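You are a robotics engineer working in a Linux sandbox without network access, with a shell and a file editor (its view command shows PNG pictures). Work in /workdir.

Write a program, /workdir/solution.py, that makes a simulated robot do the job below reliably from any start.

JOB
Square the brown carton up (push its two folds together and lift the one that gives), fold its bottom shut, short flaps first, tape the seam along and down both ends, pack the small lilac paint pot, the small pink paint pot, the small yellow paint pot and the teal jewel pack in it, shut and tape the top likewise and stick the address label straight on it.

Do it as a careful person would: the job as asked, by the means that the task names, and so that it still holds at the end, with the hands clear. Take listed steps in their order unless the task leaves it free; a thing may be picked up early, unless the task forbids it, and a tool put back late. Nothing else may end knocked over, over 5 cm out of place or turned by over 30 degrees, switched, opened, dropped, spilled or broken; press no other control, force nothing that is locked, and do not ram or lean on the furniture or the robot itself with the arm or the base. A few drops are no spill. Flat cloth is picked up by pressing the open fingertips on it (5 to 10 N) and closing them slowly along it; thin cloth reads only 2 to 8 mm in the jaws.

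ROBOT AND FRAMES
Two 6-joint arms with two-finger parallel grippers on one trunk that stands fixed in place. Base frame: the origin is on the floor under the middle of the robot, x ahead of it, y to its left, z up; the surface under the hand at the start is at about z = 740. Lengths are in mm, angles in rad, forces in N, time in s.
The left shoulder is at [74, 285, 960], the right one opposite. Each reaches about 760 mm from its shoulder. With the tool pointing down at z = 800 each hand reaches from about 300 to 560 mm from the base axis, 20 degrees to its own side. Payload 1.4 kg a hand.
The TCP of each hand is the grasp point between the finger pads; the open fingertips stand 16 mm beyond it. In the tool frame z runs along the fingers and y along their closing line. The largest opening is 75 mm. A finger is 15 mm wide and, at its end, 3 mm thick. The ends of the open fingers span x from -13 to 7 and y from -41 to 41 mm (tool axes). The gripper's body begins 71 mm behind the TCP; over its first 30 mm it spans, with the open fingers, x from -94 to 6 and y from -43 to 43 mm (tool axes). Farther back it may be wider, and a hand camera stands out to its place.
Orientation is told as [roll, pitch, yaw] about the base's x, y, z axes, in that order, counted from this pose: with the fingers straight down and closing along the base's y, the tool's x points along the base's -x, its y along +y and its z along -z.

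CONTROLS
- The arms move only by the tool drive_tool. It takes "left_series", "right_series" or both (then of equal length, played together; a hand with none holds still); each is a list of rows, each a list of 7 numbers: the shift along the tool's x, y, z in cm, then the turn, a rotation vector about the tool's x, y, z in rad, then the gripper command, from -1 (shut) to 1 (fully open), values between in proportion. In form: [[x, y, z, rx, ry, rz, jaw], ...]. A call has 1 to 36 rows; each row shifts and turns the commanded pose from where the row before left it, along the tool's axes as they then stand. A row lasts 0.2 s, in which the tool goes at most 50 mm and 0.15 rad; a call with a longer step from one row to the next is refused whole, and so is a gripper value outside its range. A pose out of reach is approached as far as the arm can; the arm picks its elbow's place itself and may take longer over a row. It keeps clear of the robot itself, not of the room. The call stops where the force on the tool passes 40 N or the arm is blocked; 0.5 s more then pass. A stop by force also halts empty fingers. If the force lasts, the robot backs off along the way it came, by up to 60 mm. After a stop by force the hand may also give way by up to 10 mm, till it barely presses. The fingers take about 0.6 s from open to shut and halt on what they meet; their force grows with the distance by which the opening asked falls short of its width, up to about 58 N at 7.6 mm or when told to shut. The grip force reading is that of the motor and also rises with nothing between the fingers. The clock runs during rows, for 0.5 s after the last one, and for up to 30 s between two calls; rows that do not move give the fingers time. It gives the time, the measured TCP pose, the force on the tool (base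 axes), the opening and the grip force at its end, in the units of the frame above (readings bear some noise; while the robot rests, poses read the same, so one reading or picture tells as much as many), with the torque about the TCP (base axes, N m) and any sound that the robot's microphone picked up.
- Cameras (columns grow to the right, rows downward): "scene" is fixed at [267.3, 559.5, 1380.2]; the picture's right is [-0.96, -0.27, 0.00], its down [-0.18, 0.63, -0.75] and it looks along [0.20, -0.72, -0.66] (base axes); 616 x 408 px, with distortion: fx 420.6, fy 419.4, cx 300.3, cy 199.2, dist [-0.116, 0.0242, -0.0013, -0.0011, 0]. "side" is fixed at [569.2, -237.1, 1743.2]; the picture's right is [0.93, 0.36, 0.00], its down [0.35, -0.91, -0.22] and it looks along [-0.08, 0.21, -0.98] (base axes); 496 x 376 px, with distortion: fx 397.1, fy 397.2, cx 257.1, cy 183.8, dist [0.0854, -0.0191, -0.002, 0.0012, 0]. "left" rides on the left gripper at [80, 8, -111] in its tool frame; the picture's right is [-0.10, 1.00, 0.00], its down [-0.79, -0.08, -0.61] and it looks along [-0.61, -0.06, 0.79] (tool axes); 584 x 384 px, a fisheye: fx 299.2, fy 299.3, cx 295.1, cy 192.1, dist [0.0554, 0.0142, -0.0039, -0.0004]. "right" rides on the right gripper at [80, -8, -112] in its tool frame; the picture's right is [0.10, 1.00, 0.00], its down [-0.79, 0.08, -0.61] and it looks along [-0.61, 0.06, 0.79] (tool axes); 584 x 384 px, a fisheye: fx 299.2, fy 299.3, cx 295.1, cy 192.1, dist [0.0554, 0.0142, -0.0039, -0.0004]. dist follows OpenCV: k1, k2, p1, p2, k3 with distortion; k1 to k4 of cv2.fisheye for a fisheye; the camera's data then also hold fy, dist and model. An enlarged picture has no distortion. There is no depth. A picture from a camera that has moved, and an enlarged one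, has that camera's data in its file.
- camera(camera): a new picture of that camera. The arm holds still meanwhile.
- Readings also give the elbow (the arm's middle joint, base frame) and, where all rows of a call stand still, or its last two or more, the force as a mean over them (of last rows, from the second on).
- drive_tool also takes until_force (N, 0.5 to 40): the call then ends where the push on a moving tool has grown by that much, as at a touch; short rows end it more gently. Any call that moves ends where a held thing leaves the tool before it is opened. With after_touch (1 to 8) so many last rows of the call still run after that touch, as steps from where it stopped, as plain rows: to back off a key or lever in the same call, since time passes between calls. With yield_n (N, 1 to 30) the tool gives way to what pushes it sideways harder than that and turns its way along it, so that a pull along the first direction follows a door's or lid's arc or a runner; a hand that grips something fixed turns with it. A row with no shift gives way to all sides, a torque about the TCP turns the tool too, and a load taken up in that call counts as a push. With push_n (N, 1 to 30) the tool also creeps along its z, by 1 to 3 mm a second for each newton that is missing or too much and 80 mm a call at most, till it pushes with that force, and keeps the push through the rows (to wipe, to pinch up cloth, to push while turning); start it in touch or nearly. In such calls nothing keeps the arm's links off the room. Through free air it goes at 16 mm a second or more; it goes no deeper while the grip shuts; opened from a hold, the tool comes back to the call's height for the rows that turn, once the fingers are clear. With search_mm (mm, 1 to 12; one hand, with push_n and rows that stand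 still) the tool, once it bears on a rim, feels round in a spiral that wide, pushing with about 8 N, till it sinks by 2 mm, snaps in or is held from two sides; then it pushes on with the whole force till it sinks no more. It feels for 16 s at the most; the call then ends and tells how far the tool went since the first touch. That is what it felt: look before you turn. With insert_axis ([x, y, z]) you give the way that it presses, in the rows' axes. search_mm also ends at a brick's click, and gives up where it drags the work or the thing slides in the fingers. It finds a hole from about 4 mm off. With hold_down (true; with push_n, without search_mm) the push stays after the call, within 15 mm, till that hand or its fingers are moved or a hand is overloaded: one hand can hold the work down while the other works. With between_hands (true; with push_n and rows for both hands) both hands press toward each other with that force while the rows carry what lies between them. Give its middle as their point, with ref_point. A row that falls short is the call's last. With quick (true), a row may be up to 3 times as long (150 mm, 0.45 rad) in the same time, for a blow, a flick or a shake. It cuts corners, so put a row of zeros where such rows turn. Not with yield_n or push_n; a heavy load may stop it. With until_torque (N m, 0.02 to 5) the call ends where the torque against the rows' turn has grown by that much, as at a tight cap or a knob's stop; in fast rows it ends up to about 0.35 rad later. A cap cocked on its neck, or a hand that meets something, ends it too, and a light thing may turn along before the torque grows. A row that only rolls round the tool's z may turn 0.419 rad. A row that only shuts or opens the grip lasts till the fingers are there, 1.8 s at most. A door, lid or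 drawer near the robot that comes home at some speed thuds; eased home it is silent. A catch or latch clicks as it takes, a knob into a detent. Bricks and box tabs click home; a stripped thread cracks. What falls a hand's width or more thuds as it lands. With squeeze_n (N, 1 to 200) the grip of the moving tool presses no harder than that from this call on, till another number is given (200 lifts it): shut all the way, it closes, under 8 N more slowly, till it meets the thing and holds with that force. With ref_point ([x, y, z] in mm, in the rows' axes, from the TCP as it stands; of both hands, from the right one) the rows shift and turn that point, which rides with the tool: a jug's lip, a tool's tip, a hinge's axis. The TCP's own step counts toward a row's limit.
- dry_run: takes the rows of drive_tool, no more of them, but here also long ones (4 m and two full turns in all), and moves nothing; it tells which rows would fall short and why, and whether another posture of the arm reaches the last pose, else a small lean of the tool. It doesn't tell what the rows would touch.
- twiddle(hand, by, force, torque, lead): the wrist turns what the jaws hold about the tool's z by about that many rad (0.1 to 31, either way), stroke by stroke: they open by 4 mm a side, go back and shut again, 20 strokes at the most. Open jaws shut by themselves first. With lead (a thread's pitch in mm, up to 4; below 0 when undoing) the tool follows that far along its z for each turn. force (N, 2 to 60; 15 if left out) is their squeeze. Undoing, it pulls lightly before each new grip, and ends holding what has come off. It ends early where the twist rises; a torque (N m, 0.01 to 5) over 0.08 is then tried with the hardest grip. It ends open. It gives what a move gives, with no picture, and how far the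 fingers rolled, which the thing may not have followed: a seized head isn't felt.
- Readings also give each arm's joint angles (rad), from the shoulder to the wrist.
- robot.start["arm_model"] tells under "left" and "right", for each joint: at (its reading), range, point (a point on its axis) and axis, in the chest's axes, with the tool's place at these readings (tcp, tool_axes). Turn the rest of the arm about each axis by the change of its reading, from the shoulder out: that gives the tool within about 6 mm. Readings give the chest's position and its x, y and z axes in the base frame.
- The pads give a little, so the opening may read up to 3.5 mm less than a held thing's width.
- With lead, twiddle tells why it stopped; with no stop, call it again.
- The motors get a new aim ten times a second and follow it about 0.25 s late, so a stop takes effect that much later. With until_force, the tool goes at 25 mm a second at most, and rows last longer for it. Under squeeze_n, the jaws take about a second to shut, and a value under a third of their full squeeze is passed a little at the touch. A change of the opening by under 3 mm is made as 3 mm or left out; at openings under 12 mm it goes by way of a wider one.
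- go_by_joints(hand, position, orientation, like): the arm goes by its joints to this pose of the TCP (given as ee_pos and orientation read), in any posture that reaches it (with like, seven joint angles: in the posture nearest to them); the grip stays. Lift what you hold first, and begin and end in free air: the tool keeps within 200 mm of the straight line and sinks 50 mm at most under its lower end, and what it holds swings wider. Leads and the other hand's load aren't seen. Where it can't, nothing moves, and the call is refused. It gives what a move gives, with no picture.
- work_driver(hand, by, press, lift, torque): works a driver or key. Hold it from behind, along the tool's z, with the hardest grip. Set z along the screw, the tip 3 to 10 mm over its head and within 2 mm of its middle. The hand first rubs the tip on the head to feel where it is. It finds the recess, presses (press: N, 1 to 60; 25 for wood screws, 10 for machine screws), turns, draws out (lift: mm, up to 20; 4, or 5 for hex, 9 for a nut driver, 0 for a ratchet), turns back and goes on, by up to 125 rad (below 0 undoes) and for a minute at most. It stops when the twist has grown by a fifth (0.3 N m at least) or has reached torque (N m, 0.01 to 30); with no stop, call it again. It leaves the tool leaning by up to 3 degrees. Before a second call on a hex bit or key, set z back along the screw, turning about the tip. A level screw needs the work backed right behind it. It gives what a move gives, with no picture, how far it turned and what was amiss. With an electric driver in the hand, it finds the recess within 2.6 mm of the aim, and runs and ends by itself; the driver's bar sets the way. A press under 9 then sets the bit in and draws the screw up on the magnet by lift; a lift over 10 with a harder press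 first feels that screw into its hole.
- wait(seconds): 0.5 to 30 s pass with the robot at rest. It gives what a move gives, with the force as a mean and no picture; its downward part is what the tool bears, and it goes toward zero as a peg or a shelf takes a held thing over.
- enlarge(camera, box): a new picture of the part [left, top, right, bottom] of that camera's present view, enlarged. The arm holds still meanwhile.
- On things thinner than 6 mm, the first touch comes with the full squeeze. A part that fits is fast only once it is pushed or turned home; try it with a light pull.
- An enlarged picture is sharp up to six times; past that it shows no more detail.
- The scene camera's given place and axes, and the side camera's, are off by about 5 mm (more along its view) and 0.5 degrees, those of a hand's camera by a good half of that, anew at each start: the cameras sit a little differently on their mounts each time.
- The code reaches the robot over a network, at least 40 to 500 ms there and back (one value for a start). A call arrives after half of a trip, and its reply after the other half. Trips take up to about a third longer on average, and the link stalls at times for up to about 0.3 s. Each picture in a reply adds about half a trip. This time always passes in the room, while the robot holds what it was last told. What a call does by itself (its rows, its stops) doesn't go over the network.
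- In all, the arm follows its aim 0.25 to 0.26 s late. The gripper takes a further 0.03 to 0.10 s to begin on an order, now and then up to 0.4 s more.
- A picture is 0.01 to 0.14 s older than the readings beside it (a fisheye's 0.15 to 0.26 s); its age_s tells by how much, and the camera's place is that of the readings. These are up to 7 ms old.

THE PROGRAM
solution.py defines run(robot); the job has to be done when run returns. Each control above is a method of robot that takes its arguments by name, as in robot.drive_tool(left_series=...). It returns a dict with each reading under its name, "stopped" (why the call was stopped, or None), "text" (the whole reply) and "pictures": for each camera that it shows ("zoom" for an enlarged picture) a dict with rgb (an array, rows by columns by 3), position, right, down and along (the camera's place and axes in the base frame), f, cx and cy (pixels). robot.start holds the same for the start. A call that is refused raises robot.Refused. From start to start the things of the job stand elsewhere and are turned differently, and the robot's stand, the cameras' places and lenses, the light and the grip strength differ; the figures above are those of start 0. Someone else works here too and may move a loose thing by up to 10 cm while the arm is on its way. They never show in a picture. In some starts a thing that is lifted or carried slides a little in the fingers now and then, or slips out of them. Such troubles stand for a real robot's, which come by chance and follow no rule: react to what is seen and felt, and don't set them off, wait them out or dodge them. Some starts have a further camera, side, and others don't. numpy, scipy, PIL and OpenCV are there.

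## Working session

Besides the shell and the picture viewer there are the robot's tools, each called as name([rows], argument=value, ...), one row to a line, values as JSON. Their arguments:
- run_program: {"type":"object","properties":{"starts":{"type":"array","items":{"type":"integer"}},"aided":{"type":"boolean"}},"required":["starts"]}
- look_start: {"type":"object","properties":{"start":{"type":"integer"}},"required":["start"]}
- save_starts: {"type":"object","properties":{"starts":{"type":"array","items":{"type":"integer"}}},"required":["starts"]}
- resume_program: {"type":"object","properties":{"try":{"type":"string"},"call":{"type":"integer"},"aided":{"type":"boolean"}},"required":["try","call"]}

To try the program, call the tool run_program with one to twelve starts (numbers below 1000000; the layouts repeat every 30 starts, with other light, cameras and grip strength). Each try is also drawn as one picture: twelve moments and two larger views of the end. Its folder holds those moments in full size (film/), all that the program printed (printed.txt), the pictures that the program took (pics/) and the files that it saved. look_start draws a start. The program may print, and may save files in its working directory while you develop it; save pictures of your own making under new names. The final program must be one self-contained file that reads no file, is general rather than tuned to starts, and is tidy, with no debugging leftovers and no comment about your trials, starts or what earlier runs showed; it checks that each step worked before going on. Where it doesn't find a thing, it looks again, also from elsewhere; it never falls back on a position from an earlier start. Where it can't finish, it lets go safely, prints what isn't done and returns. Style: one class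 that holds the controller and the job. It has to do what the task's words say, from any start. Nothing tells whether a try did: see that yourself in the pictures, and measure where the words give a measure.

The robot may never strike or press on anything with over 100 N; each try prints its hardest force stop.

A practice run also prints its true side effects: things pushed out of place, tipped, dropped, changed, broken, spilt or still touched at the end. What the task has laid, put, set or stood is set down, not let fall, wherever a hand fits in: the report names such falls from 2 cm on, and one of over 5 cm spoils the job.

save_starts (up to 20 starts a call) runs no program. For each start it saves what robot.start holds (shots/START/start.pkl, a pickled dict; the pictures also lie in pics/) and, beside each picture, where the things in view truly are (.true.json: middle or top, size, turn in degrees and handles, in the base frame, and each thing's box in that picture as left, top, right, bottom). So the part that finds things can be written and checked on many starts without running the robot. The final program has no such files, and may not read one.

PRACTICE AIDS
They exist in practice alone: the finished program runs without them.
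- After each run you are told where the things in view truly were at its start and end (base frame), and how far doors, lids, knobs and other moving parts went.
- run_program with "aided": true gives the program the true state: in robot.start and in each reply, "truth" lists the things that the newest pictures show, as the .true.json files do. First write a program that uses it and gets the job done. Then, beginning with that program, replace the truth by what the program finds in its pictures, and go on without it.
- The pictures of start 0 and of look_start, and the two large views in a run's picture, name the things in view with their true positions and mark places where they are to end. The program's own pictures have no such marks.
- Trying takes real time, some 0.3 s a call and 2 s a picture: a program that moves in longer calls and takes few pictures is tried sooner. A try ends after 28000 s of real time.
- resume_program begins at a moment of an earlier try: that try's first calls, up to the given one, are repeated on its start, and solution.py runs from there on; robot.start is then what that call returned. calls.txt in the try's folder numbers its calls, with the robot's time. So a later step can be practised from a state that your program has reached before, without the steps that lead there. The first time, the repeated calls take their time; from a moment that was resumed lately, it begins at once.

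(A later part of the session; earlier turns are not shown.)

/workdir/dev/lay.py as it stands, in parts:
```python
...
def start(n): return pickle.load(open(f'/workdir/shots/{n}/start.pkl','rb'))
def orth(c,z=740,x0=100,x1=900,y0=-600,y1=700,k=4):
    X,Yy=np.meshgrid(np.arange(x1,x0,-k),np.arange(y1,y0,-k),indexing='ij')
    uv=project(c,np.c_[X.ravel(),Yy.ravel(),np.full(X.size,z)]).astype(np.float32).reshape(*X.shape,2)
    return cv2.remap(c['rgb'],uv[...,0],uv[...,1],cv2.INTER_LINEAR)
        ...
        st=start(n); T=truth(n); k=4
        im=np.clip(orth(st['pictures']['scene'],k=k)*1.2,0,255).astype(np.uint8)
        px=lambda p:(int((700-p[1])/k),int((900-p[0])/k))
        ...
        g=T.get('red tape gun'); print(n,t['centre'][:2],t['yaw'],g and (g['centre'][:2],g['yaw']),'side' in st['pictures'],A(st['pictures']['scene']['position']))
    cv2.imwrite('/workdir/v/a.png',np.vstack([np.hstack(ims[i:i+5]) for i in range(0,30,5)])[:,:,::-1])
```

```bash
cd /workdir; cat > dev/t.py <<'E'
from lay import *
ims=[]
for n in range(30):
    st=start(n); k=4
    P=st['pictures']; im=np.clip(orth(P['side' if 'side' in P else 'scene'],k=k,x0=0,x1=950,y0=-700,y1=750)*1.2,0,255).astype(np.uint8)
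    px=lambda p:(int((750-p[1])/k),int((950-p[0])/k))
    for p in ((60,300),(60,-300),(400,20)): cv2.drawMarker(im,px(p),(255,255,0),cv2.MARKER_CROSS,8)
    cv2.putText(im,str(n)+('s' if 'side' in P else ''),(3,14),0,.55,(255,255,0),2); ims.append(im)
cv2.imwrite('/workdir/v/a.png',np.vstack([np.hstack(ims[i:i+5]) for i in range(0,30,5)])[:,:,::-1])
E
python3 dev/t.py
```

```text
(no output)
```

View /workdir/v/a.png

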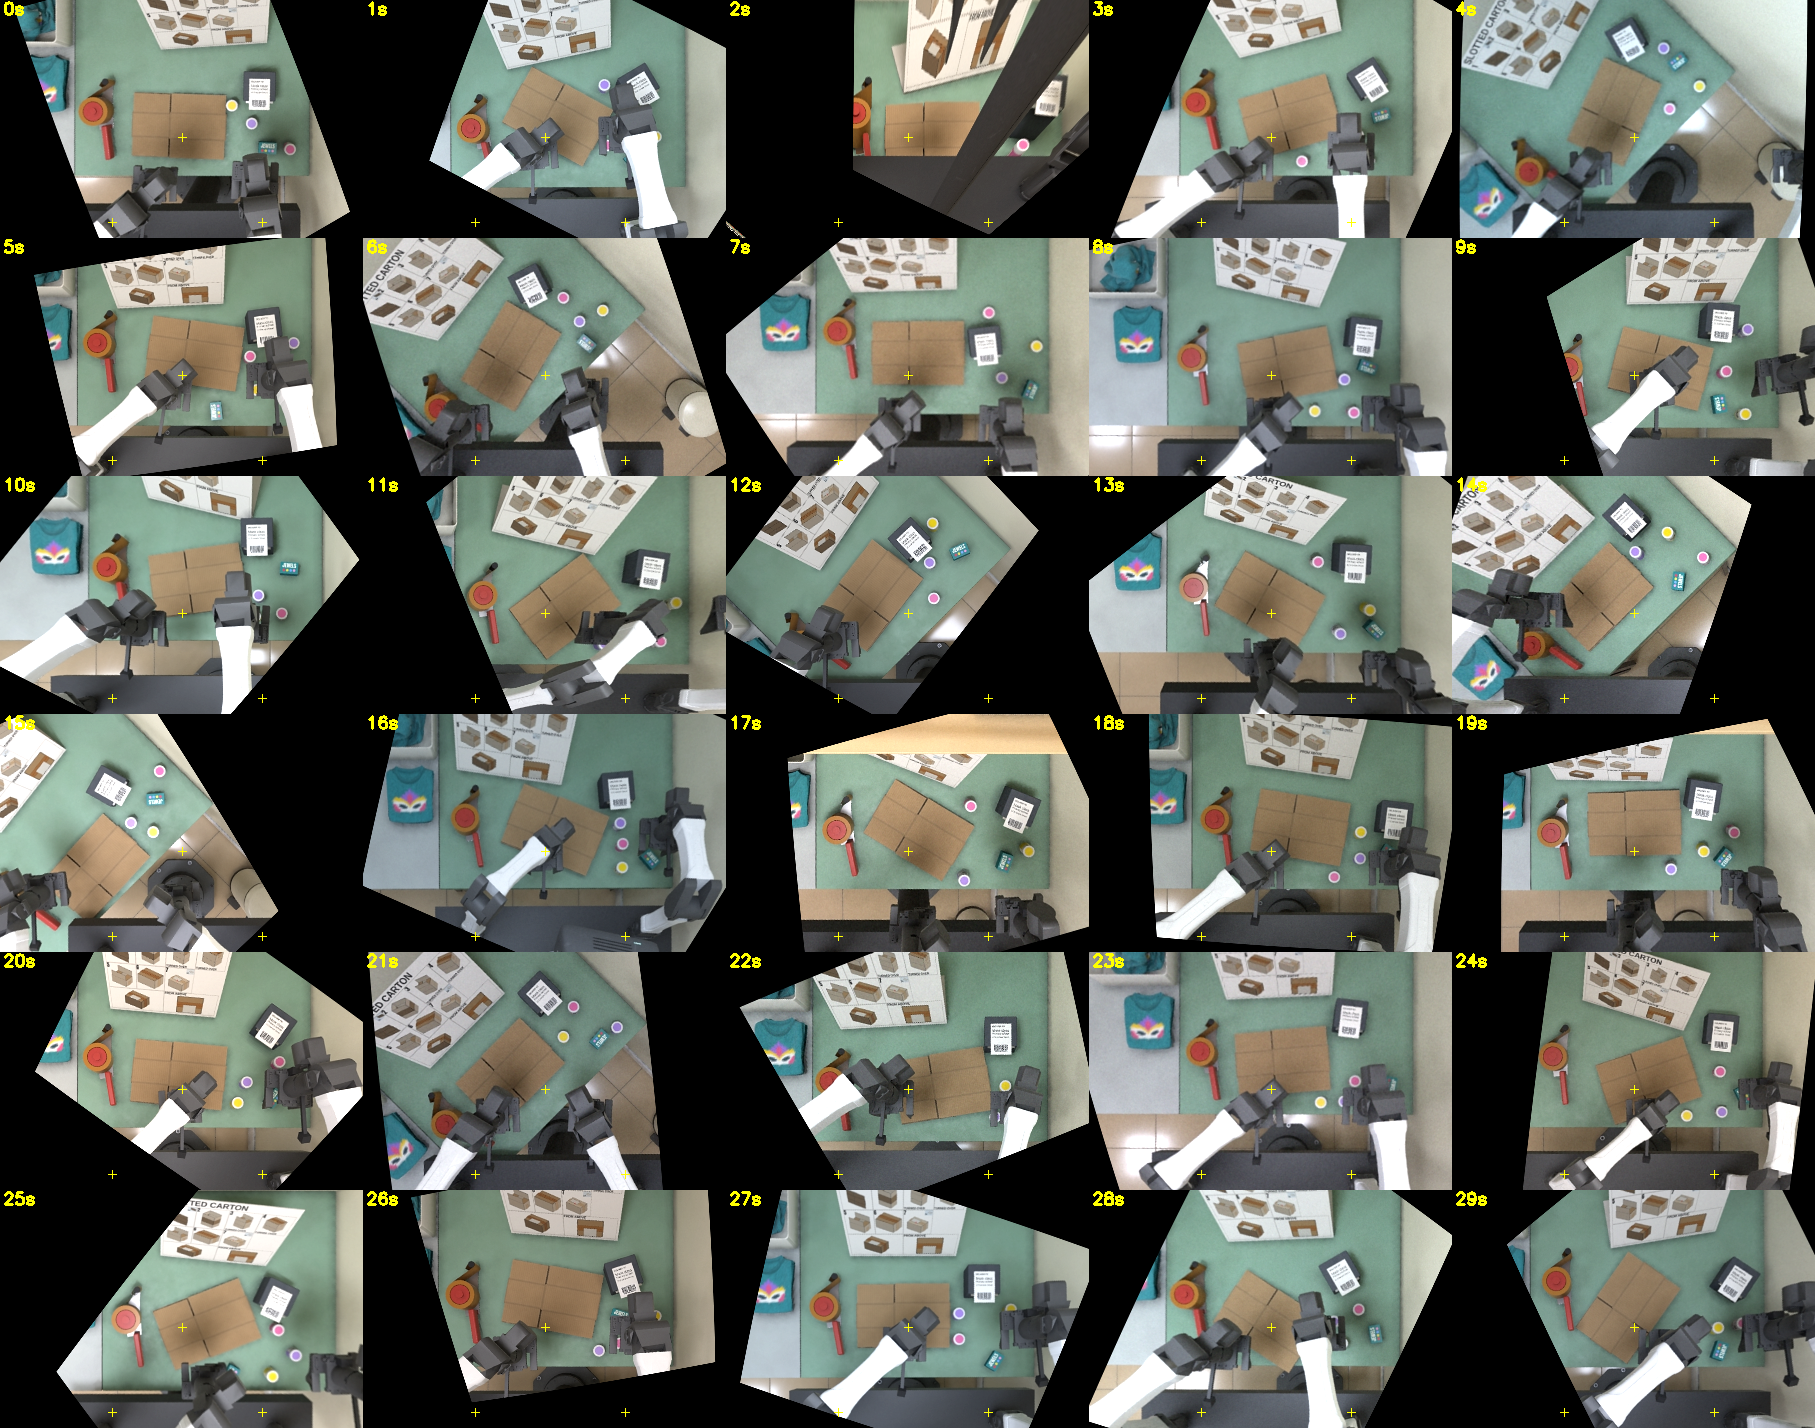

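```bash
cd /workdir; cat dev/box.py; echo ------; cat x/long.py; echo -----; cat x/tape1.py x/tape2.py x/tape3.py; echo ----; cat x/gun3.py x/gun4.py; ls runs/030_start24 runs/032_start24 runs/025_start24 | head -40
```

```text
from gun import *
import itertools
TIP=A(0,0,16)
def boxT(s):
    t=s.truth().get('brown carton inside')
    return (A(t['top']),t['yaw']) if t else None
def bl(s,*a):
    T=s.truth(); o=''
    for n,t in sorted(T.items(),key=lambda x:x[0].split()[::-1]):
        if 'now' in t and abs(t['now'])>1.5 and not(n.endswith('wall') and abs(t['now']-90)<3): o+=' '+''.join(w[0] for w in n.split()[2:]).rstrip('f')+'=%d'%t['now']
    t=T.get('brown carton inside'); c=T.get('brown carton')
    log(f'#{s.n}',*a,'T:',o,t and (t['top'],t['yaw']),c and c.get('tilt'))
def marg(h,poses): return min(ik(h,p[0],p[1])[1] for p in poses)
def scan(h,fn,*ranges,top=6):
    out=sorted(((round(marg(h,fn(*a)),2),a) for a in itertools.product(*ranges)),reverse=True)
    return out[:top]
def dirR(az,tilt,roll=0): return Rz(D(az))@Ry(-D(tilt))@R0@Rz(D(roll))
class Flap:
    """hinge point o, inward unit e, hand orientation R (or fn of angle), tool contact c"""
    def __init__(f,h,o,e,R,r=63,c=A(-3,0,16),off=2): f.h,f.o,f.e,f.R,f.r,f.c,f.off=h,o,e,R,r,c,off
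    def tip(f,a,F=0,d=0,r=None):
        R=f.R(a) if callable(f.R) else f.R; a=D(a); u=f.e*np.sin(a)+Z*np.cos(a); n=f.e*np.cos(a)-Z*np.sin(a)
        return f.o+u*(r or f.r)-n*(f.off+d)-R@f.c,R,0,n*F
    def where(f,s):
        p,R=s.meas(f.h); v=p+R@f.c-f.o; a=np.arctan2(v@f.e,v[2]); n=f.e*np.cos(a)-Z*np.sin(a)
        return A(np.degrees(a),np.hypot(v@f.e,v[2]),v@np.cross(Z,f.e),-s.F(f.h)@n)
def fold(s,fl,a,end,F=2,n=30,da=6,fmax=16,every=2):
    for i in range(n):
        s.move(**{f.h:f.tip(a+da,F) for f in fl},step=10)
        w=[f.where(s) for f in fl]
        if i%every==0: bl(s,F,*w)
        b=np.mean([x[0] for x in w]); F=round(float(np.clip(F+(a+da-b)*.25,0,fmax)),1); a=b
        if a>end or F>=fmax: break
    return a,F
CORN=A([(-4,-2.5,16),(-4,2.5,16),(7,-2.5,16),(7,2.5,16)])
def support(R,n):
    d=CORN@(R.T@n); w=np.exp((d-d.max())/1.); return R@(w@CORN/w.sum())
def touch(P,R,n,F=0,d=0): return P-n*d-support(R,n),R,0,n*F
class Flap:
    def __init__(f,h,o,e,R,r=60): f.h,f.o,f.e,f.R,f.r=h,o,e,R,r
    def un(f,a): a=D(a); return f.e*np.sin(a)+Z*np.cos(a),f.e*np.cos(a)-Z*np.sin(a)
    def tip(f,a,F=0,d=0,r=None):
        u,n=f.un(a); return touch(f.o+u*(r or f.r),f.R(a) if callable(f.R) else f.R,n,F,d+2)
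    def where(f,s):
        p,R=s.meas(f.h); a=45
        for _ in range(3):
            n=f.un(a)[1]; v=p+support(R,n)+2*n-f.o; a=np.degrees(np.arctan2(v@f.e,v[2]))
        return A(a,np.hypot(v@f.e,v[2]),v@np.cross(Z,f.e),-s.F(f.h)@n)
def lack(s,h):
    """force at the tip that would bring the hand from where it is to its goal"""
    q=ik(h,*s.meas(h))[0]; e=ik(h,*s.goal[h])[0]-q; J=jac(h,q); J=J[:3]+np.cross(J[3:].T,s.meas(h)[1]@TIP/1000).T
    w=1/(FRIC*KP)
    return np.linalg.lstsq(J.T*w[:,None],KP*e*w,rcond=None)[0]
def fold(s,fl,angs,F0,gain=.7,cap=18,every=1,rad=0):
    X={f.h:np.zeros(2) for f in fl}; S={f.h:0 for f in fl}
    for i,a in enumerate(angs):
        W={}
        for f in fl:
            u,n=f.un(a); W[f.h]=(*f.tip(a)[:3],n*min(cap,F0(a)+X[f.h][0])+u*(X[f.h][1]-rad*min(a/15,1))+np.cross(u,n)*S[f.h])
        s.move(**W,step=10); o=[]
        for f in fl:
            u,n=f.un(a); d=lack(s,f.h); X[f.h]=np.clip(X[f.h]+gain*A(d@n,d@u),-8,8); S[f.h]=np.clip(S[f.h]+gain*d@np.cross(u,n),-3,3); o+=[f.where(s),X[f.h]]
        if i%every==0: bl(s,a,*o)
def trial(opts):
    f='/workdir/dev/counter'; n=int(open(f).read()) if os.path.exists(f) else 0
    if 'mock' not in os.getcwd(): open(f,'w').write(str(n+1))
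    log('trial',opts[n%len(opts)]); return opts[n%len(opts)]
------
def edge(c,psi,h,a,along,az,N=7.5,lift=0,z=917,reach=13):
    e=heading(psi-90*SIDE[h]); u=e*np.sin(deg(a))+UP*np.cos(deg(a)); n=e*np.cos(deg(a))-UP*np.sin(deg(a))
    P=vec(c[0],c[1],z)-e*77+u*76-n*1.7*min(a/30,1)+heading(psi)*along
    R=aim(az,np.interp(a,[0,50,90],[92,86,78])); 
    return Way(P+lift*UP-R@vec(7,0,16-reach),R,0,np.zeros(3) if lift else n*N*min(1,(a+3)/8)-u*np.interp(a,[0,20,70],[11,9,0]))
def run(robot):
    s=resume(robot,n=117); s.look('side'); s.bl(); c,psi=vec(411,21,0),39
    AZ={'left':-55,'right':92}; AL={'left':15,'right':-15}
    W=lambda a,**k:{h:edge(c,psi,h,a,AL[h],AZ[h],**k) for h in HANDS}
    log([marg(h,[W(a)[h] for a in range(0,91,10)]) for h in HANDS])
    log(s.goal)
    s.swing_to(**{h:[w._replace(p=w.p+heading(psi+90*SIDE[h])*d+dz*UP,R=aim(AZ[h],t)) for d,dz,t in ((55,-30,65),(50,35,88))] for h,w in W(0,lift=10).items()})
    s.swing_to(**W(0,lift=45)); s.move(**W(0,lift=8),hold=1); s.settle(*HANDS); s.report(*HANDS); zoom(s,'scene',vec(411,21,950),110); s.bl(); s.save('over edges')
    s.move(**{h:w._replace(force=-11*UP) for h,w in W(0).items()},hold=1); s.report(*HANDS); zoom(s,'scene',vec(411,21,950),110)
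    for a in (8,16,26,38,50,62,76,90):
        s.move(**W(a),step=8); s.report(*HANDS); s.bl(a)
        if a in(26,62,90): zoom(s,'scene',vec(411,21,950),110); s.bl(a)
    s.save('long shut')
MOCKPOSE={'left':Way(vec(355,90,975),aim(-51,50)),'right':Way(vec(465,-48,975),aim(100,50))}
-----
exec(open('/workdir/x/gunlib.py').read())
GRIP=vec(-206,33,-6)
def run(robot):
    s=resume(robot,'049_start24',179); s.verbose=True; c,psi=vec(409,24,0),39; t=heading(psi); n=heading(psi+90); s.contact['left']=vec(206,33,-6)
    R=aim(90,60); W=lambda d,z: Way(c-t*92+n*d+UP*z-R[:,2]*16,R,0)
    s.swing_to(right=W(-130,900)); s.move(right=[W(-100,835),W(-38,835),W(-100,835),W(-160,960)],step=12); s.call('camera',camera='side'); s.bl(); c,psi=boxT(s); c[2]=0; psi=wrap(psi,180); t=heading(psi)
    s.swing_to(left=roller(c-t*170+UP*1000+heading(psi+90)*30,psi,0),right=barway(c,psi,40,47,lift=60))
    s.move(right=barway(c,psi,40,47,lift=20)); s.settle('right')
    s.move(right=[barway(c,psi,40,a) for a in (47,58,68,78,90)],step=8,hold=2); zoom(s,'side',c+UP*917,60); s.bl('bar'); c,psi=boxT(s); c[2]=0; psi=wrap(psi,180); t=heading(psi)
    P=lambda a,z: c+t*a+UP*z
    s.move(left=[roller(P(-150,940),psi,0),roller(P(-140,862),psi,0)],step=20); s.settle('left'); zoom(s,'side',c+UP*917,60); inhand(s); s.c,s.psi=c,psi; s.save('at wall')
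    s.move(left=roller(P(-126,862),psi,0,t*4),step=5,hold=3); zoom(s,'side',c+UP*917,60); inhand(s); s.bl()
    s.move(left=roller(P(-126,915),psi,0,t*4),step=5,hold=1); zoom(s,'side',c+UP*917,60); s.bl(); others(s)
    s.move(left=[roller(P(-114-12*np.cos(deg(a)),919+12*np.sin(deg(a))),psi,a/9,(t*np.cos(deg(a))*4-UP*np.sin(deg(a))*6)) for a in (0,30,60,90)],step=4)
    s.move(left=roller(P(-65,931),psi,10,-UP*10),step=5,hold=1); zoom(s,'side',c+UP*917,60); zoom(s,'scene',c+UP*917,90); s.bl(); inhand(s); others(s)
    s.save('on top')
MOCKT={'brown carton inside':dict(top=[400,35,911],yaw=21)}
exec(open('/workdir/x/gunlib.py').read())
GRIP=vec(-198,33,-7)
def run(robot):
    s=resume(robot,'051_start24',201); s.verbose=True; c,psi=s.c,s.psi; t=heading(psi); s.contact['left']=vec(198,33,-7); Z=np.zeros(3)
    P=lambda a,z: c+t*a+UP*z
    def shot(): zoom(s,'scene',P(40,917),90); s.bl(); inhand(s)
    s.move(left=roller(P(-45,931),psi,10,-UP*12+t*1),step=5)
    g=s.goal['right']; s.move(right=[Way(force=Z),Way(g.p+20*UP),Way(g.p+40*UP-g.R[:,2]*90)],step=15); shot()
    s.move(left=roller(P(95,931),psi,10,-UP*12+t*1),step=8); shot()
    s.swing_to(right=barway(c,psi,-45,90,lift=25)); s.move(right=barway(c,psi,-45,90,N=15),step=8,hold=1); shot(); s.save('at far edge')
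    s.move(left=roller(P(105,931),psi,55,-UP*4+t*1),step=8); shot()
    s.move(left=[roller(P(113+12*np.sin(deg(a)),919+12*np.cos(deg(a))),psi,55,(-t*np.sin(deg(a))*3-UP*np.cos(deg(a))*3)) for a in (0,30,60,90)],step=4); shot()
    s.move(left=roller(P(125,862),psi,58,-t*3.5),step=5,hold=1); shot(); s.save('down the end')
    for th in (45,35,25):
        s.move(left=roller(P(125+max(0,(40-th)*.45),862),psi,th,-t*3.5),step=5,hold=1); shot()
    s.save('leaned')
exec(open('/workdir/x/gunlib.py').read())
GRIP=vec(-198,33,-7)
def run(robot):
    s=resume(robot,'052_start24',221); s.verbose=True; c,psi=s.c,s.psi; t=heading(psi); Z=np.zeros(3)
    P=lambda a,z: c+t*a+UP*z
    s.move(left=[roller(P(135,862),psi,30),roller(P(160,875),psi,35),roller(P(150,960),psi,25)],step=10)
    s.swing_to(left=roller(vec(400,300,900),60,10))
    g=s.goal['right']; s.move(right=[Way(force=Z),Way(g.p+20*UP),Way(g.p+60*UP-g.R[:,2]*120)],step=15); zoom(s,'scene',P(40,900),90); s.bl(); zoom(s,'side',P(0,900),60); s.save('taped')
    for w in (peek(s,'right',P(-112,900),200,65,25),):
        log(w.p,marg('right',[w])); s.swing_to(right=[up(s.goal['right'],60),w],hold=5); s.look('right')
    zoom(s,'scene',vec(700,200,870),130)
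----
exec(open('/workdir/x/gunlib.py').read())
def run(robot):
    s=resume(robot,'047_start24',142); s.verbose=True
    s.look('left'); gl(s); o,G=gunT(s)
    w=Way(o+G@GRIP,G@aim(0,5),55)
    s.swing_to(left=up(w,60)); s.move(left=up(w,40)); s.settle('left');s.report('left'); s.move(left=w,step=10,hold=1); s.settle('left'); s.report('left'); s.grip('left',0)
    s.load['left']=(4.3,vec(-70,0,6)); G2=turn('z',56); w2=Way(vec(295,225,w.p[2]),G2@aim(0,5),0)
    s.move(left=[up(w,20)._replace(jaw=0),up(w2,20)],step=12,swing=.07); s.move(left=up(w2,3),step=6); s.settle('left'); s.load['left']=None; s.move(left=w2,hold=1)
    s.grip('left',55); s.move(left=up(w2,80)._replace(jaw=55),hold=3); s.look('left'); gl(s); o,G=gunT(s)
    w=Way(o+G@GRIP,G@FLIP,55); s.swing_to(left=up(w,80),hold=4); s.look('left'); gl(s); s.move(left=up(w,40),hold=3); s.look('left'); s.settle('left'); s.report('left'); s.look('left'); gl(s); s.save('over flipped')
    log(s.joints('left')[0]*10,s.bias['left']*1000)
MOCKT={'red tape gun':dict(centre=list(vec(295,225,769)+turn('z',56)@vec(190-141.5,17,0)),yaw=56)}
exec(open('/workdir/x/gunlib.py').read())
def run(robot):
    s=resume(robot,'048_start24',166); s.verbose=True
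    o,G=gunT(s); w=Way(o+G@GRIP,G@FLIP,55)
    for d in (25,15,8,0):
        s.move(left=up(w,d),step=5,hold=2)
    s.look('left'); gl(s); zoom(s,'scene',w.p,60)
    s.grip('left',0); s.look('left'); gl(s)
    s.save('flipped grip'); s.load['left']=(4.3,vec(70,0,0)); s.contact['left']=vec(190,33,-4)
    s.move(left=up(w,120)._replace(jaw=0),step=12,hold=3); s.look('left'); gl(s)
    s.swing_to(left=roller(vec(330,150,1040),39,10),hold=4); s.look('left'); gl(s); zoom(s,'scene',vec(330,150,1100),130)
    s.save('gun up')
MOCKT={'red tape gun':dict(centre=list(vec(295,225,769)+turn('z',56)@vec(190-141.5,17,0)),yaw=56)}
runs/025_start24:
calls.txt
film
film.png
log.txt
pics
printed.txt
solution.py
st_46.pkl
st_58.pkl

runs/030_start24:
calls.txt
film
film.png
log.txt
pics
printed.txt
solution.py
st_102.pkl
st_114.pkl

runs/032_start24:
calls.txt
film
film.png
log.txt
pics
printed.txt
solution.py
st_106.pkl
st_122.pkl
st_134.pkl
```

```bash
cd /workdir; for r in 024 025 026 029 030 031; do echo "== $r"; awk '/^def run/{p=1} p' runs/${r}_start24/solution.py | cut -c1-260; done; grep -v '^#[0-9]* [lr] ' runs/030_start24/log.txt | cut -c1-170 | head -24
```

```text
== 024
def run(robot):
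    s=Ctl(robot); s.load('023_start24',34); Y=Rz(D(18)); o=A(409,34,740); s.verbose=False
    P=lambda x,y,z: o+Y@A(x,y,z)
    C=lambda a: P(0,-110-150*np.cos(D(a)),150*np.sin(D(a)))
    RC=Y@Ry(D(-15))@Rx(D(25))@R0
    K=lambda a,dy=0,dz=0: C(a)+Y@A(0,20+dy,-9+dz)-RC@A(0,0,16)
    s.move(left=(P(0,120,9),Y@Rx(D(-52))@R0)); s.report(H); s.angles()
    s.move(right=[(K(b,8,-10),RC) for b in (90,100,108)],step=10); s.report(H); s.angles()
    s.move(left=(P(0,190,60),None,0,A(0,0,0))); s.angles()
    s.move(left=(P(-100,330,200),R0)); s.angles(); s.save()
    for b in (120,140,155):
        s.move(right=[(K(c,0,-10),RC) for c in range(110,b+1,5)],step=10); s.report(['right']); s.angles()
        s.cam('scene')
        s.move(right=[(K(c,-3,-4),RC) for c in range(b,109,-5)],step=10); s.angles(); s.save()
    for b in (100,90,80,70,60):
        s.move(right=(K(b,-3,-2),RC),step=10); s.angles()
    s.move(right=(K(60,-30,50),RC)); s.cam('scene'); s.angles(); s.call('wait',seconds=30); s.angles(); s.save()
== 025
def run(robot):
    s=Ctl(robot); s.load('024_start24',41); Y=Rz(D(18)); o=A(409,34,740); s.verbose=False
    P=lambda x,y,z: o+Y@A(x,y,z)
    C=lambda a: P(0,-110-150*np.cos(D(a)),150*np.sin(D(a)))
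    RC=Y@Ry(D(-15))@Rx(D(25))@R0
    K=lambda a,dy=0,dz=0: C(a)+Y@A(0,20+dy,-9+dz)-RC@A(0,0,16)
    def release():
        s.move(right=[(K(c,-3,-2),RC) for c in range(125,94,-5)],step=10); s.angles()
        s.move(right=[(K(90,0,5),RC),(K(90,-30,5),RC)],step=5); s.angles()
        s.move(right=[(K(90,-60,5),RC),(K(90,-110,5),RC)],step=5); s.angles(); s.call('wait',seconds=20); s.angles()
    def again():
        a=s.truth()['brown carton back wall']['now']; a=180-a
        s.move(left=[(P(0,160,80),Y@Rx(D(-52))@R0),(P(0,135,9),None),(P(0,120,9),None)],right=[(K(a,-20,5),RC),(K(a,0,0),RC)])
        s.move(right=[(K(b,8,-10),RC) for b in (80,90,100,108)],step=10); s.angles()
        s.move(left=[(P(0,190,60),None),(P(-100,330,200),R0)])
    s.move(right=[(K(c,0,-12),RC) for c in (115,120,125,128)],step=10); s.angles(); release(); s.save()
    again(); s.move(right=[(K(c,0,-12),RC) for c in (115,120,125,128)],step=10); s.angles()
    for _ in range(3): s.call('wait',seconds=30); s.report(['right'])
    release(); s.cam('scene'); s.save()
== 026
def run(robot):
    s=Ctl(robot); s.load('025_start24',58); Y=Rz(D(14)); o=A(414,35,740); s.verbose=False
    P=lambda x,y,z: o+Y@A(x,y,z)
    RL=Y@Rx(D(-42))@Ry(D(-20))@R0; RR=Y@Rx(D(42))@Ry(D(-20))@R0
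    def pinch(x,z,gap,f,**k):
        s.move(left=(P(x,110+gap,z)-RL@A(0,0,16),RL,0,Y@A(0,-f,0)),right=(P(x,-112-gap,z)-RR@A(0,0,16),RR,0,Y@A(0,f,0)),**k); s.report(H); s.angles()
    pinch(-35,150,50,0,joint=True); pinch(-35,28,25,0); pinch(-35,28,3,0,step=8); pinch(-35,28,3,5)
    for z in (60,100,140,160,172):
        pinch(-35,z,3,5,step=12)
        if z in(100,172): s.cam('scene')
    pinch(-35,158,3,5,step=5); pinch(-35,158,3,0);  pinch(-35,160,30,0); s.cam('scene'); s.cam('side'); s.angles(); s.save()
    for n,t in s.truth().items():
        if 'carton' in n: log(n,{k:v for k,v in t.items() if k in('centre','top','size','yaw','tilt','pivot','handles')})
== 029
def run(robot):
    s=Ctl(robot); s.load('028_start24',96); Y=Rz(D(10)); o=A(426,32,917); s.verbose=False
    ex=Y[:,0]
    L=Flap('left',o+ex*77+Y[:,1]*30,-ex,dirR(-80,55),off=6); R=Flap('right',o-ex*77-Y[:,1]*0,ex,dirR(10,50),c=A(-8,0,16))
    s.move(left=(o+Y@A(0,200,130),dirR(-80,55)),right=(o+Y@A(-60,-200,130),dirR(60,55)),joint=True)
    s.move(left=(L.tip(0,d=25)[0]+Z*50,L.R),right=(R.tip(0,d=25)[0]+Z*50,R.R),joint=True)
    s.move(left=L.tip(0,d=25),right=R.tip(0,d=25)); s.move(left=L.tip(0),right=R.tip(0),step=10); s.cam('scene'); bl(s)
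    a,F=fold(s,[L,R],0,45); s.cam('scene'); s.save()
    a,F=fold(s,[L,R],a,78,F,n=15); s.cam('scene'); s.cam('side'); s.save()
== 030
def run(robot):
    s=Ctl(robot); s.load('028_start24',95); Y=Rz(D(10)); o=A(426,32,913); s.verbose=False
    ey=Y[:,1]
    tl=lambda a: np.interp(a,[90,130],[50,15])
    L=Flap('left',o+ey*111.8,-ey,lambda a: dirR(-80,tl(a)),r=60,c=A(-3,0,16)); R=Flap('right',o-ey*111.8,ey,lambda a: dirR(100,tl(a)),r=60,c=A(-3,0,16))
    def go(a,F): s.move(left=L.tip(a,F),right=R.tip(a,F),step=10); bl(s,a,L.where(s),R.where(s))
    def out():
        s.move(left=[L.tip(a) for a in (130,110,90,70,50,30)],right=[R.tip(a) for a in (130,110,90,70,50,30)],step=10); bl(s,'out')
    for a in (105,115,125,135,145,155): go(a,5)
    s.cam('scene'); s.save(); out(); s.call('wait',seconds=20); bl(s)
    s.move(left=[L.tip(a,4) for a in (70,90,110,130,150)],right=[R.tip(a,4) for a in (70,90,110,130,150)],step=10); go(155,5)
    for _ in range(4): s.call('wait',seconds=30); bl(s)
    out(); s.call('wait',seconds=20); bl(s); s.call('wait',seconds=30); bl(s); s.cam('scene'); s.save()
== 031
def run(robot):
    s=Ctl(robot); s.load('030_start24',114); Y=Rz(D(12)); o=A(435,37,917); s.verbose=False
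    ex,ey=Y[:,0],Y[:,1]
    L=Flap('left',o+ex*77-ey*8,-ex,dirR(-78,55),off=6); R=Flap('right',o-ex*77,ex,dirR(12,50),c=A(-8,0,16))
    s.move(left=(o+Y@A(0,200,130),dirR(-80,55)),right=(o+Y@A(-60,-200,130),dirR(60,55)),joint=True)
    s.move(left=(L.tip(0,d=25)[0]+Z*50,L.R),right=(R.tip(0,d=25)[0]+Z*50,R.R),joint=True)
    s.move(left=L.tip(0,d=25),right=R.tip(0,d=25)); s.move(left=L.tip(0),right=R.tip(0),step=10); bl(s)
    a,F=fold(s,[L,R],0,45,F=3); s.cam('scene'); s.save()
    for i in range(8):
        L.o=L.o+ey*6; R.o=R.o-ey*6
        a,F=fold(s,[L,R],a,88,F,n=1)
        if a>88: break
    s.move(left=L.tip(90,F),right=R.tip(90,F),step=10); bl(s)
    s.cam('scene'); s.cam('side'); s.save()
    for T in (1,3,6):
        for _ in range(T): s.call('wait',seconds=30)
        bl(s,'held',T)
        s.move(left=[L.tip(a) for a in (70,50,30,15)],right=[R.tip(a) for a in (70,50,30,15)],step=10); s.call('wait',seconds=10); bl(s,'out')
        if T==6: break
        s.move(left=[L.tip(a,F) for a in (30,50,70,90)],right=[R.tip(a,F) for a in (30,50,70,90)],step=10); bl(s)
    s.cam('scene'); s.save()
#96 105 [107.9  61.1  -4.5   1.7] [104.1  61.6   1.2   0.9] T:  bb=0 fb=0 lb=123 rb=112 lt=0 rt=0 bw=91 lw=88 rw=88 ([426.0, 35.0, 911.0], -80.0) 90 
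#97 115 [119.3  61.2  -6.    0.6] [115.8  61.6   3.9   0.6] T:  bb=0 fb=0 lb=133 rb=124 lt=0 rt=0 bw=91 lw=88 rw=88 ([426.0, 35.0, 911.0], -80.0) 90 
#98 125 [129.2  60.2  -6.8   0.4] [126.6  61.7   5.1  -0.4] T:  bb=0 fb=0 lb=143 rb=136 lt=0 rt=0 bw=91 lw=88 rw=88 ([426.0, 35.0, 911.0], -80.0) 90 
#99 135 [140.4  59.8  -6.3  -0.2] [137.8  60.3   5.1   0. ] T:  bb=0 fb=0 lb=154 rb=148 lt=0 rt=0 bw=91 lw=88 rw=88 ([426.0, 35.0, 911.0], -80.0) 90 
#100 145 [155.4  62.5  -7.7   6.7] [153.7  62.3   7.7   6.7] T:  fb=0 lb=168 rb=164 ft=0 lt=0 rt=0 bw=91 lw=88 rw=88 ([426.0, 35.0, 911.0], -80.0) 90 
#101 155 [155.6  62.4  -7.    9.2] [153.7  62.1   7.    9.4] T:  fb=0 lb=167 rb=163 ft=0 lt=0 rt=0 bw=91 lw=88 rw=88 ([426.0, 35.0, 911.0], -80.0) 90 
== saved  at call 102
#103 out T:  bb=0 fb=0 lb=93 rb=90 lt=0 rt=0 bw=91 lw=88 rw=88 ([430.0, 35.0, 911.0], -78.0) 90 
#104 T:  bb=0 fb=0 lb=93 rb=90 lt=0 rt=0 bw=91 lw=88 rw=88 ([430.0, 35.0, 911.0], -78.0) 90 
#106 155 [154.7  62.1  -7.    9.1] [153.7  60.7   4.7  10. ] T:  fb=0 lb=167 rb=163 ft=0 lt=0 rt=0 bw=90 lw=89 rw=89 ([430.0, 35.0, 911.0], -79.0) 90 
#107 T:  fb=0 lb=166 rb=163 ft=0 lt=0 rt=0 bw=90 lw=89 rw=89 ([432.0, 35.0, 911.0], -79.0) 90 
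#108 T:  fb=0 lb=166 rb=163 ft=0 lt=0 rt=0 bw=89 lw=90 rw=90 ([432.0, 34.0, 911.0], -79.0) 90 
#109 T:  fb=0 lb=166 rb=163 ft=0 lt=0 rt=0 bw=89 lw=90 rw=90 ([432.0, 34.0, 911.0], -79.0) 90 
#110 T:  fb=0 lb=166 rb=162 ft=0 lt=0 rt=0 bw=89 lw=90 rw=90 ([432.0, 34.0, 911.0], -79.0) 90 
#111 out T:  bb=0 fb=0 lb=142 rb=137 lt=0 rt=0 bw=89 lw=90 rw=90 ([435.0, 37.0, 911.0], -78.0) 90 
#112 T:  bb=0 fb=0 lb=142 rb=137 lt=0 rt=0 bw=89 lw=90 rw=90 ([435.0, 37.0, 911.0], -78.0) 90 
#113 T:  bb=0 fb=0 lb=142 rb=137 lt=0 rt=0 bw=89 lw=90 rw=90 ([435.0, 37.0, 911.0], -78.0) 90 
== saved  at call 114
```

```bash
cd /workdir; for r in 022 023 027 028; do echo "== $r"; awk '/^def run/{p=1} p' runs/${r}_*/solution.py | cut -c1-240; done; grep -v '^#[0-9]* [lr] ' runs/023_start24/log.txt | cut -c1-150 | head -30;  grep -v '^#[0-9]* [lr] ' runs/028_start24/log.txt | cut -c1-150 | head -14
```

```text
== 022
def run(robot):
    s=Ctl(robot); s.load('021_start24',53)
    t=hd(D(135)); o=A(520,-110,764)
    s.move(left=(A(280,380,950),R0),joint=True)
    def g(u,dz,th,f=0,**k): s.move(right=(*tcp(o+Z*dz+t*u,gunR(t,D(th)),FLIP(0),-180),None,np.r_[-Z*f,np.cross(gunR(t,D(th))@A(.18,-.033,0),-Z*f)]),**k)
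    for th,f in ((30,14),(0,6),(-25,6),(60,8)):
        log('th',th,f)
        g(0,30,th); g(0,0,th,step=8); g(0,0,th,f,hold=5); g(80,0,th,f,step=8); g(80,30,th,0,step=8); s.zoom('scene',o+t*40,40); s.save()
== 023
def run(robot):
    s=Ctl(robot); s.load('015_start24',24); Y=Rz(D(18)); o=A(409,34,740); s.verbose=False
    P=lambda x,y,z: o+Y@A(x,y,z)
    C=lambda a: P(0,-110-150*np.cos(D(a)),150*np.sin(D(a)))
    for a,f in [(15,16),(25,11),(35,7),(50,5),(65,4)]:
        s.move(left=(None,None,None,Y@A(0,-f,-2)),right=(C(a)+Y@A(0,-4,9),Y@Ry(-D(a*.25))@Rx(D(-6-a*.1))@R0,0,Y@A(0,f,0)),step=8); s.report(['right']); s.angles()
    s.move(left=(None,None,None,Y@A(0,0,-2)),right=[(C(45)+Y@A(0,-4,5),None,0,A(0,0,0)),(C(30)+Y@A(0,-20,5),None)],step=10); s.cam('scene'); s.angles(); s.save()
    a=s.truth()['brown carton left wall']['now']
    RC=Y@Ry(D(-15))@Rx(D(25))@R0
    K=lambda a,dy=0,dz=0: C(a)+Y@A(0,20+dy,-9+dz)-RC@A(0,0,16)
    s.move(right=[(K(a,-20,40),RC,45),(K(a,-20,5),RC),(K(a,0,3),RC)],step=15); s.report(H); s.angles()
    s.move(right=[(K(b,8,-5),RC) for b in (50,60,70,80)],step=10); s.report(H); s.angles(); s.cam('scene'); s.save()
    s.move(left=(P(0,170,60),None,0,A(0,0,0)),right=(K(85,8,-12),RC))
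    s.move(left=(P(-60,260,200),R0)); s.angles()
    for b in (110,130,145,155):
        s.move(right=[(K(c,6,-10),RC) for c in range(90,b+1,5)],step=10); s.report(['right']); s.angles()
        if b==145: s.cam('scene')
        s.move(right=[(K(c,-3,2),RC) for c in range(b,b-76,-5)],step=10); s.angles()
    s.move(right=(K(90,-20,50),RC)); s.cam('scene'); s.angles(); s.call('wait',seconds=30); s.angles(); s.save()
== 027
def run(robot):
    s=Ctl(robot); s.load('026_start24',74); Y=Rz(D(10)); o=A(426,32,913); s.verbose=False
    def tip(sg,a,tilt,r=58,d=0):
        R=Y@Rz(-sg*np.pi/2)@Ry(-D(tilt))@R0; a=D(a)
        return o+Y@A(0,sg*(111.8-r*np.sin(a)+(2+d)*np.cos(a)),r*np.cos(a)+(2+d)*np.sin(a))-R@A(-10,0,16),R
    s.move(left=tip(1,0,50,d=40),right=tip(-1,0,50,d=40),joint=True); s.report(H)
    for a in (0,20,45,70,90):
        s.move(left=tip(1,a,50),right=tip(-1,a,50),step=10); s.report(H); s.angles()
    s.cam('scene')
    s.move(left=[tip(1,60,50),tip(1,20,50),tip(1,0,50,d=30)],right=[tip(-1,60,50),tip(-1,20,50),tip(-1,0,50,d=30)],step=10); s.angles(); s.save()
    for h,sg,w in (('left',1,0),('right',-1,1)):
        s.move(**{h:[tip(sg,a,t) for a,t in ((20,50),(50,45),(90,30),(110,25),(130,20))]},step=10); s.report([h]); s.angles()
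        s.move(**{h:tip(sg,145,15)},step=10); s.report([h]); s.angles(); s.cam('scene')
        for _ in range(w*2): s.call('wait',seconds=30)
        s.move(**{h:[tip(sg,a,t) for a,t in ((130,20),(110,25),(90,30),(50,45),(20,50),(-20,50))]},step=10); s.angles()
    s.cam('scene'); s.save()
== 028
def run(robot):
    s=Ctl(robot); s.load('026_start24',74); Y=Rz(D(10)); o=A(426,32,913); s.verbose=False
    c=A(-8,0,16)
    def tip(sg,a,tilt,r=63,d=0,f=0):
        R=Y@Rz(-sg*np.pi/2)@Ry(-D(tilt))@R0; a=D(a)
        return o+Y@A(0,sg*(111.8-r*np.sin(a)+(2+d)*np.cos(a)),r*np.cos(a)+(2+d)*np.sin(a))-R@c,R,0,Y@A(0,-sg*np.cos(a),-np.sin(a))*f
    def where(h,sg):
        p,R=s.meas(h); v=Y.T@(p+R@c-o); u=111.8-sg*v[1]; a=np.arctan2(u,v[2]); F=Y.T@s.F(h)
        return np.degrees(a),np.hypot(u,v[2]),v[0],F@A(0,sg*np.cos(a),np.sin(a))
    s.move(left=tip(1,0,50,d=40),right=tip(-1,0,50,d=40),joint=True)
    s.move(left=tip(1,0,50),right=tip(-1,0,50),step=10)
    f=2;a=0
    for i in range(22):
        s.move(left=tip(1,a+6,50,f=f),right=tip(-1,a+6,50,f=f),step=10)
        L,R=where('left',1),where('right',-1); T=s.truth(); log(f,A(L),A(R),[T.get(f'brown carton {n} bottom flap',{}).get('now') for n in('left','right')])
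        b=(L[0]+R[0])/2; f=round(np.clip(f+(a+6-b)*.2,0,14),1); a=b
        if a>88: break
    s.cam('scene'); s.save()
    s.move(left=[tip(1,80,50),tip(1,60,50),tip(1,40,50),tip(1,20,50),tip(1,0,50,d=10)],right=[tip(-1,80,50),tip(-1,60,50),tip(-1,40,50),tip(-1,20,50),tip(-1,0,50,d=10)],step=10); s.angles(); s.save()
   T:  bb=0 fb=0 lb=0 rb=0 bt=0 ft=0 lt=0 bw=167 lw=12 | ton [404, 30, 742] yaw -72 tilt 0
   T:  bb=0 fb=0 lb=0 rb=0 bt=0 ft=0 lt=0 bw=156 lw=23 | ton [405, 30, 742] yaw -71 tilt 0
   T:  bb=0 fb=0 lb=0 rb=0 bt=0 ft=0 lt=0 bw=147 lw=32 | ton [408, 31, 742] yaw -72 tilt 0
   T:  bb=0 fb=0 lb=0 rb=0 bt=0 ft=0 lt=0 bw=132 lw=48 | ton [415, 33, 742] yaw -73 tilt 0
   T:  bb=0 fb=0 lb=0 rb=0 bt=0 ft=0 lt=0 bw=115 lw=64 | ton [416, 32, 743] yaw -73 tilt 0
   T:  bb=0 fb=0 lb=0 rb=0 bt=0 ft=0 lt=0 bw=159 lw=20 | ton [414, 32, 742] yaw -74 tilt 0
== saved  at call 31
   T:  bb=0 fb=0 lb=0 rb=0 bt=0 ft=0 lt=0 bw=161 lw=18 | ton [414, 32, 742] yaw -74 tilt 0
   T:  bb=0 fb=0 lb=0 rb=0 bt=0 ft=0 lt=0 bw=101 lw=78 | ton [417, 32, 743] yaw -72 tilt 0
== saved  at call 34
   T:  bb=0 fb=0 lb=0 rb=0 bt=0 lt=0 rt=0 bw=158 lw=21 | ton [373, 114, 742] yaw -65 tilt 0
   T:  bb=0 fb=0 lb=0 rb=0 bt=0 ft=0 rt=0 bw=158 lw=21 | ton [373, 114, 742] yaw -65 tilt 0
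   T:  bb=0 lb=0 rb=0 bt=0 lt=0 rt=0 bw=158 lw=21 | ton [373, 114, 742] yaw -65 tilt 0
   T:  bb=0 fb=0 lb=0 rb=0 bt=0 ft=0 rt=0 bw=158 lw=21 | ton [373, 114, 742] yaw -65 tilt 0
   T:  bb=0 lb=0 rb=0 bt=0 lt=0 rt=0 bw=158 lw=21 | ton [373, 114, 742] yaw -65 tilt 0
   T:  bb=0 fb=0 lb=0 rb=0 bt=0 ft=0 lt=0 bw=160 lw=19 | ton [373, 115, 742] yaw -65 tilt 0
   T:  bb=0 fb=0 lb=0 rb=0 bt=0 lt=0 rt=0 bw=160 lw=19 | ton [373, 115, 742] yaw -65 tilt 0
   T:  bb=0 fb=0 lb=0 bt=0 ft=0 lt=0 rt=0 bw=168 lw=11 | ton [372, 119, 742] yaw -65 tilt 0
   T:  bb=0 fb=0 lb=0 rb=0 bt=0 lt=0 rt=0 bw=168 lw=11 | ton [372, 119, 742] yaw -65 tilt 0
   T:  bb=0 fb=0 lb=0 rb=0 bt=0 ft=0 lt=0 bw=168 lw=11 | ton [372, 119, 742] yaw -65 tilt 0
   T:  bb=0 fb=0 lb=0 rb=0 bt=0 ft=0 lt=0 bw=168 lw=11 | ton [372, 119, 742] yaw -65 tilt 0
== saved  at call 48
2 [ 5.3 65.6 -0.9  1.6] [ 6.6 58.9 -0.7  1.9] [3.7, 4.0]
2.0 [ 8.6 64.1 -0.   3.4] [10.2 59.7  0.4  3.1] [6.9, 7.4]
2.5 [10.7 60.7 -0.2  5.4] [12.8 58.8  0.6  4.3] [9.0, 9.4]
3.2 [13.2 59.1 -1.2  6. ] [15.  58.8  0.2  5. ] [11.5, 11.5]
3.9 [15.4 55.3 -0.9  7. ] [18.6 57.6 -0.2  6.1] [13.6, 14.6]
4.5 [17.3 56.2 -0.9  6.7] [21.3 56.3 -1.1  7. ] [15.8, 17.2]
5.2 [21.9 56.1 -2.3  6.5] [25.8 58.5 -2.1  5.6] [21.1, 21.7]
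5.5 [27.4 57.5 -1.6  7.8] [30.9 59.7 -1.4  5. ] [27.3, 27.3]
5.6 [34.2 57.5 -1.9  7.5] [37.5 60.2 -1.3  4.6] [35.4, 34.2]
5.5 [40.1 57.6 -1.9  7.8] [42.2 60.9 -1.2  6.8] [42.6, 39.2]
5.6 [43.8 57.1 -2.1  8.4] [46.7 60.9 -1.2  5.9] [47.6, 45.0]
6.0 [49.1 57.  -2.4  8. ] [51.2 61.3 -1.2  6.6] [56.5, 50.9]
6.2 [56.3 55.9 -2.6  7.9] [54.8 61.1 -1.   5.6] [67.9, 55.6]
6.3 [62.2 54.9 -2.6  7.3] [60.7 60.9 -1.1  6.1] [77.9, 63.4]
```

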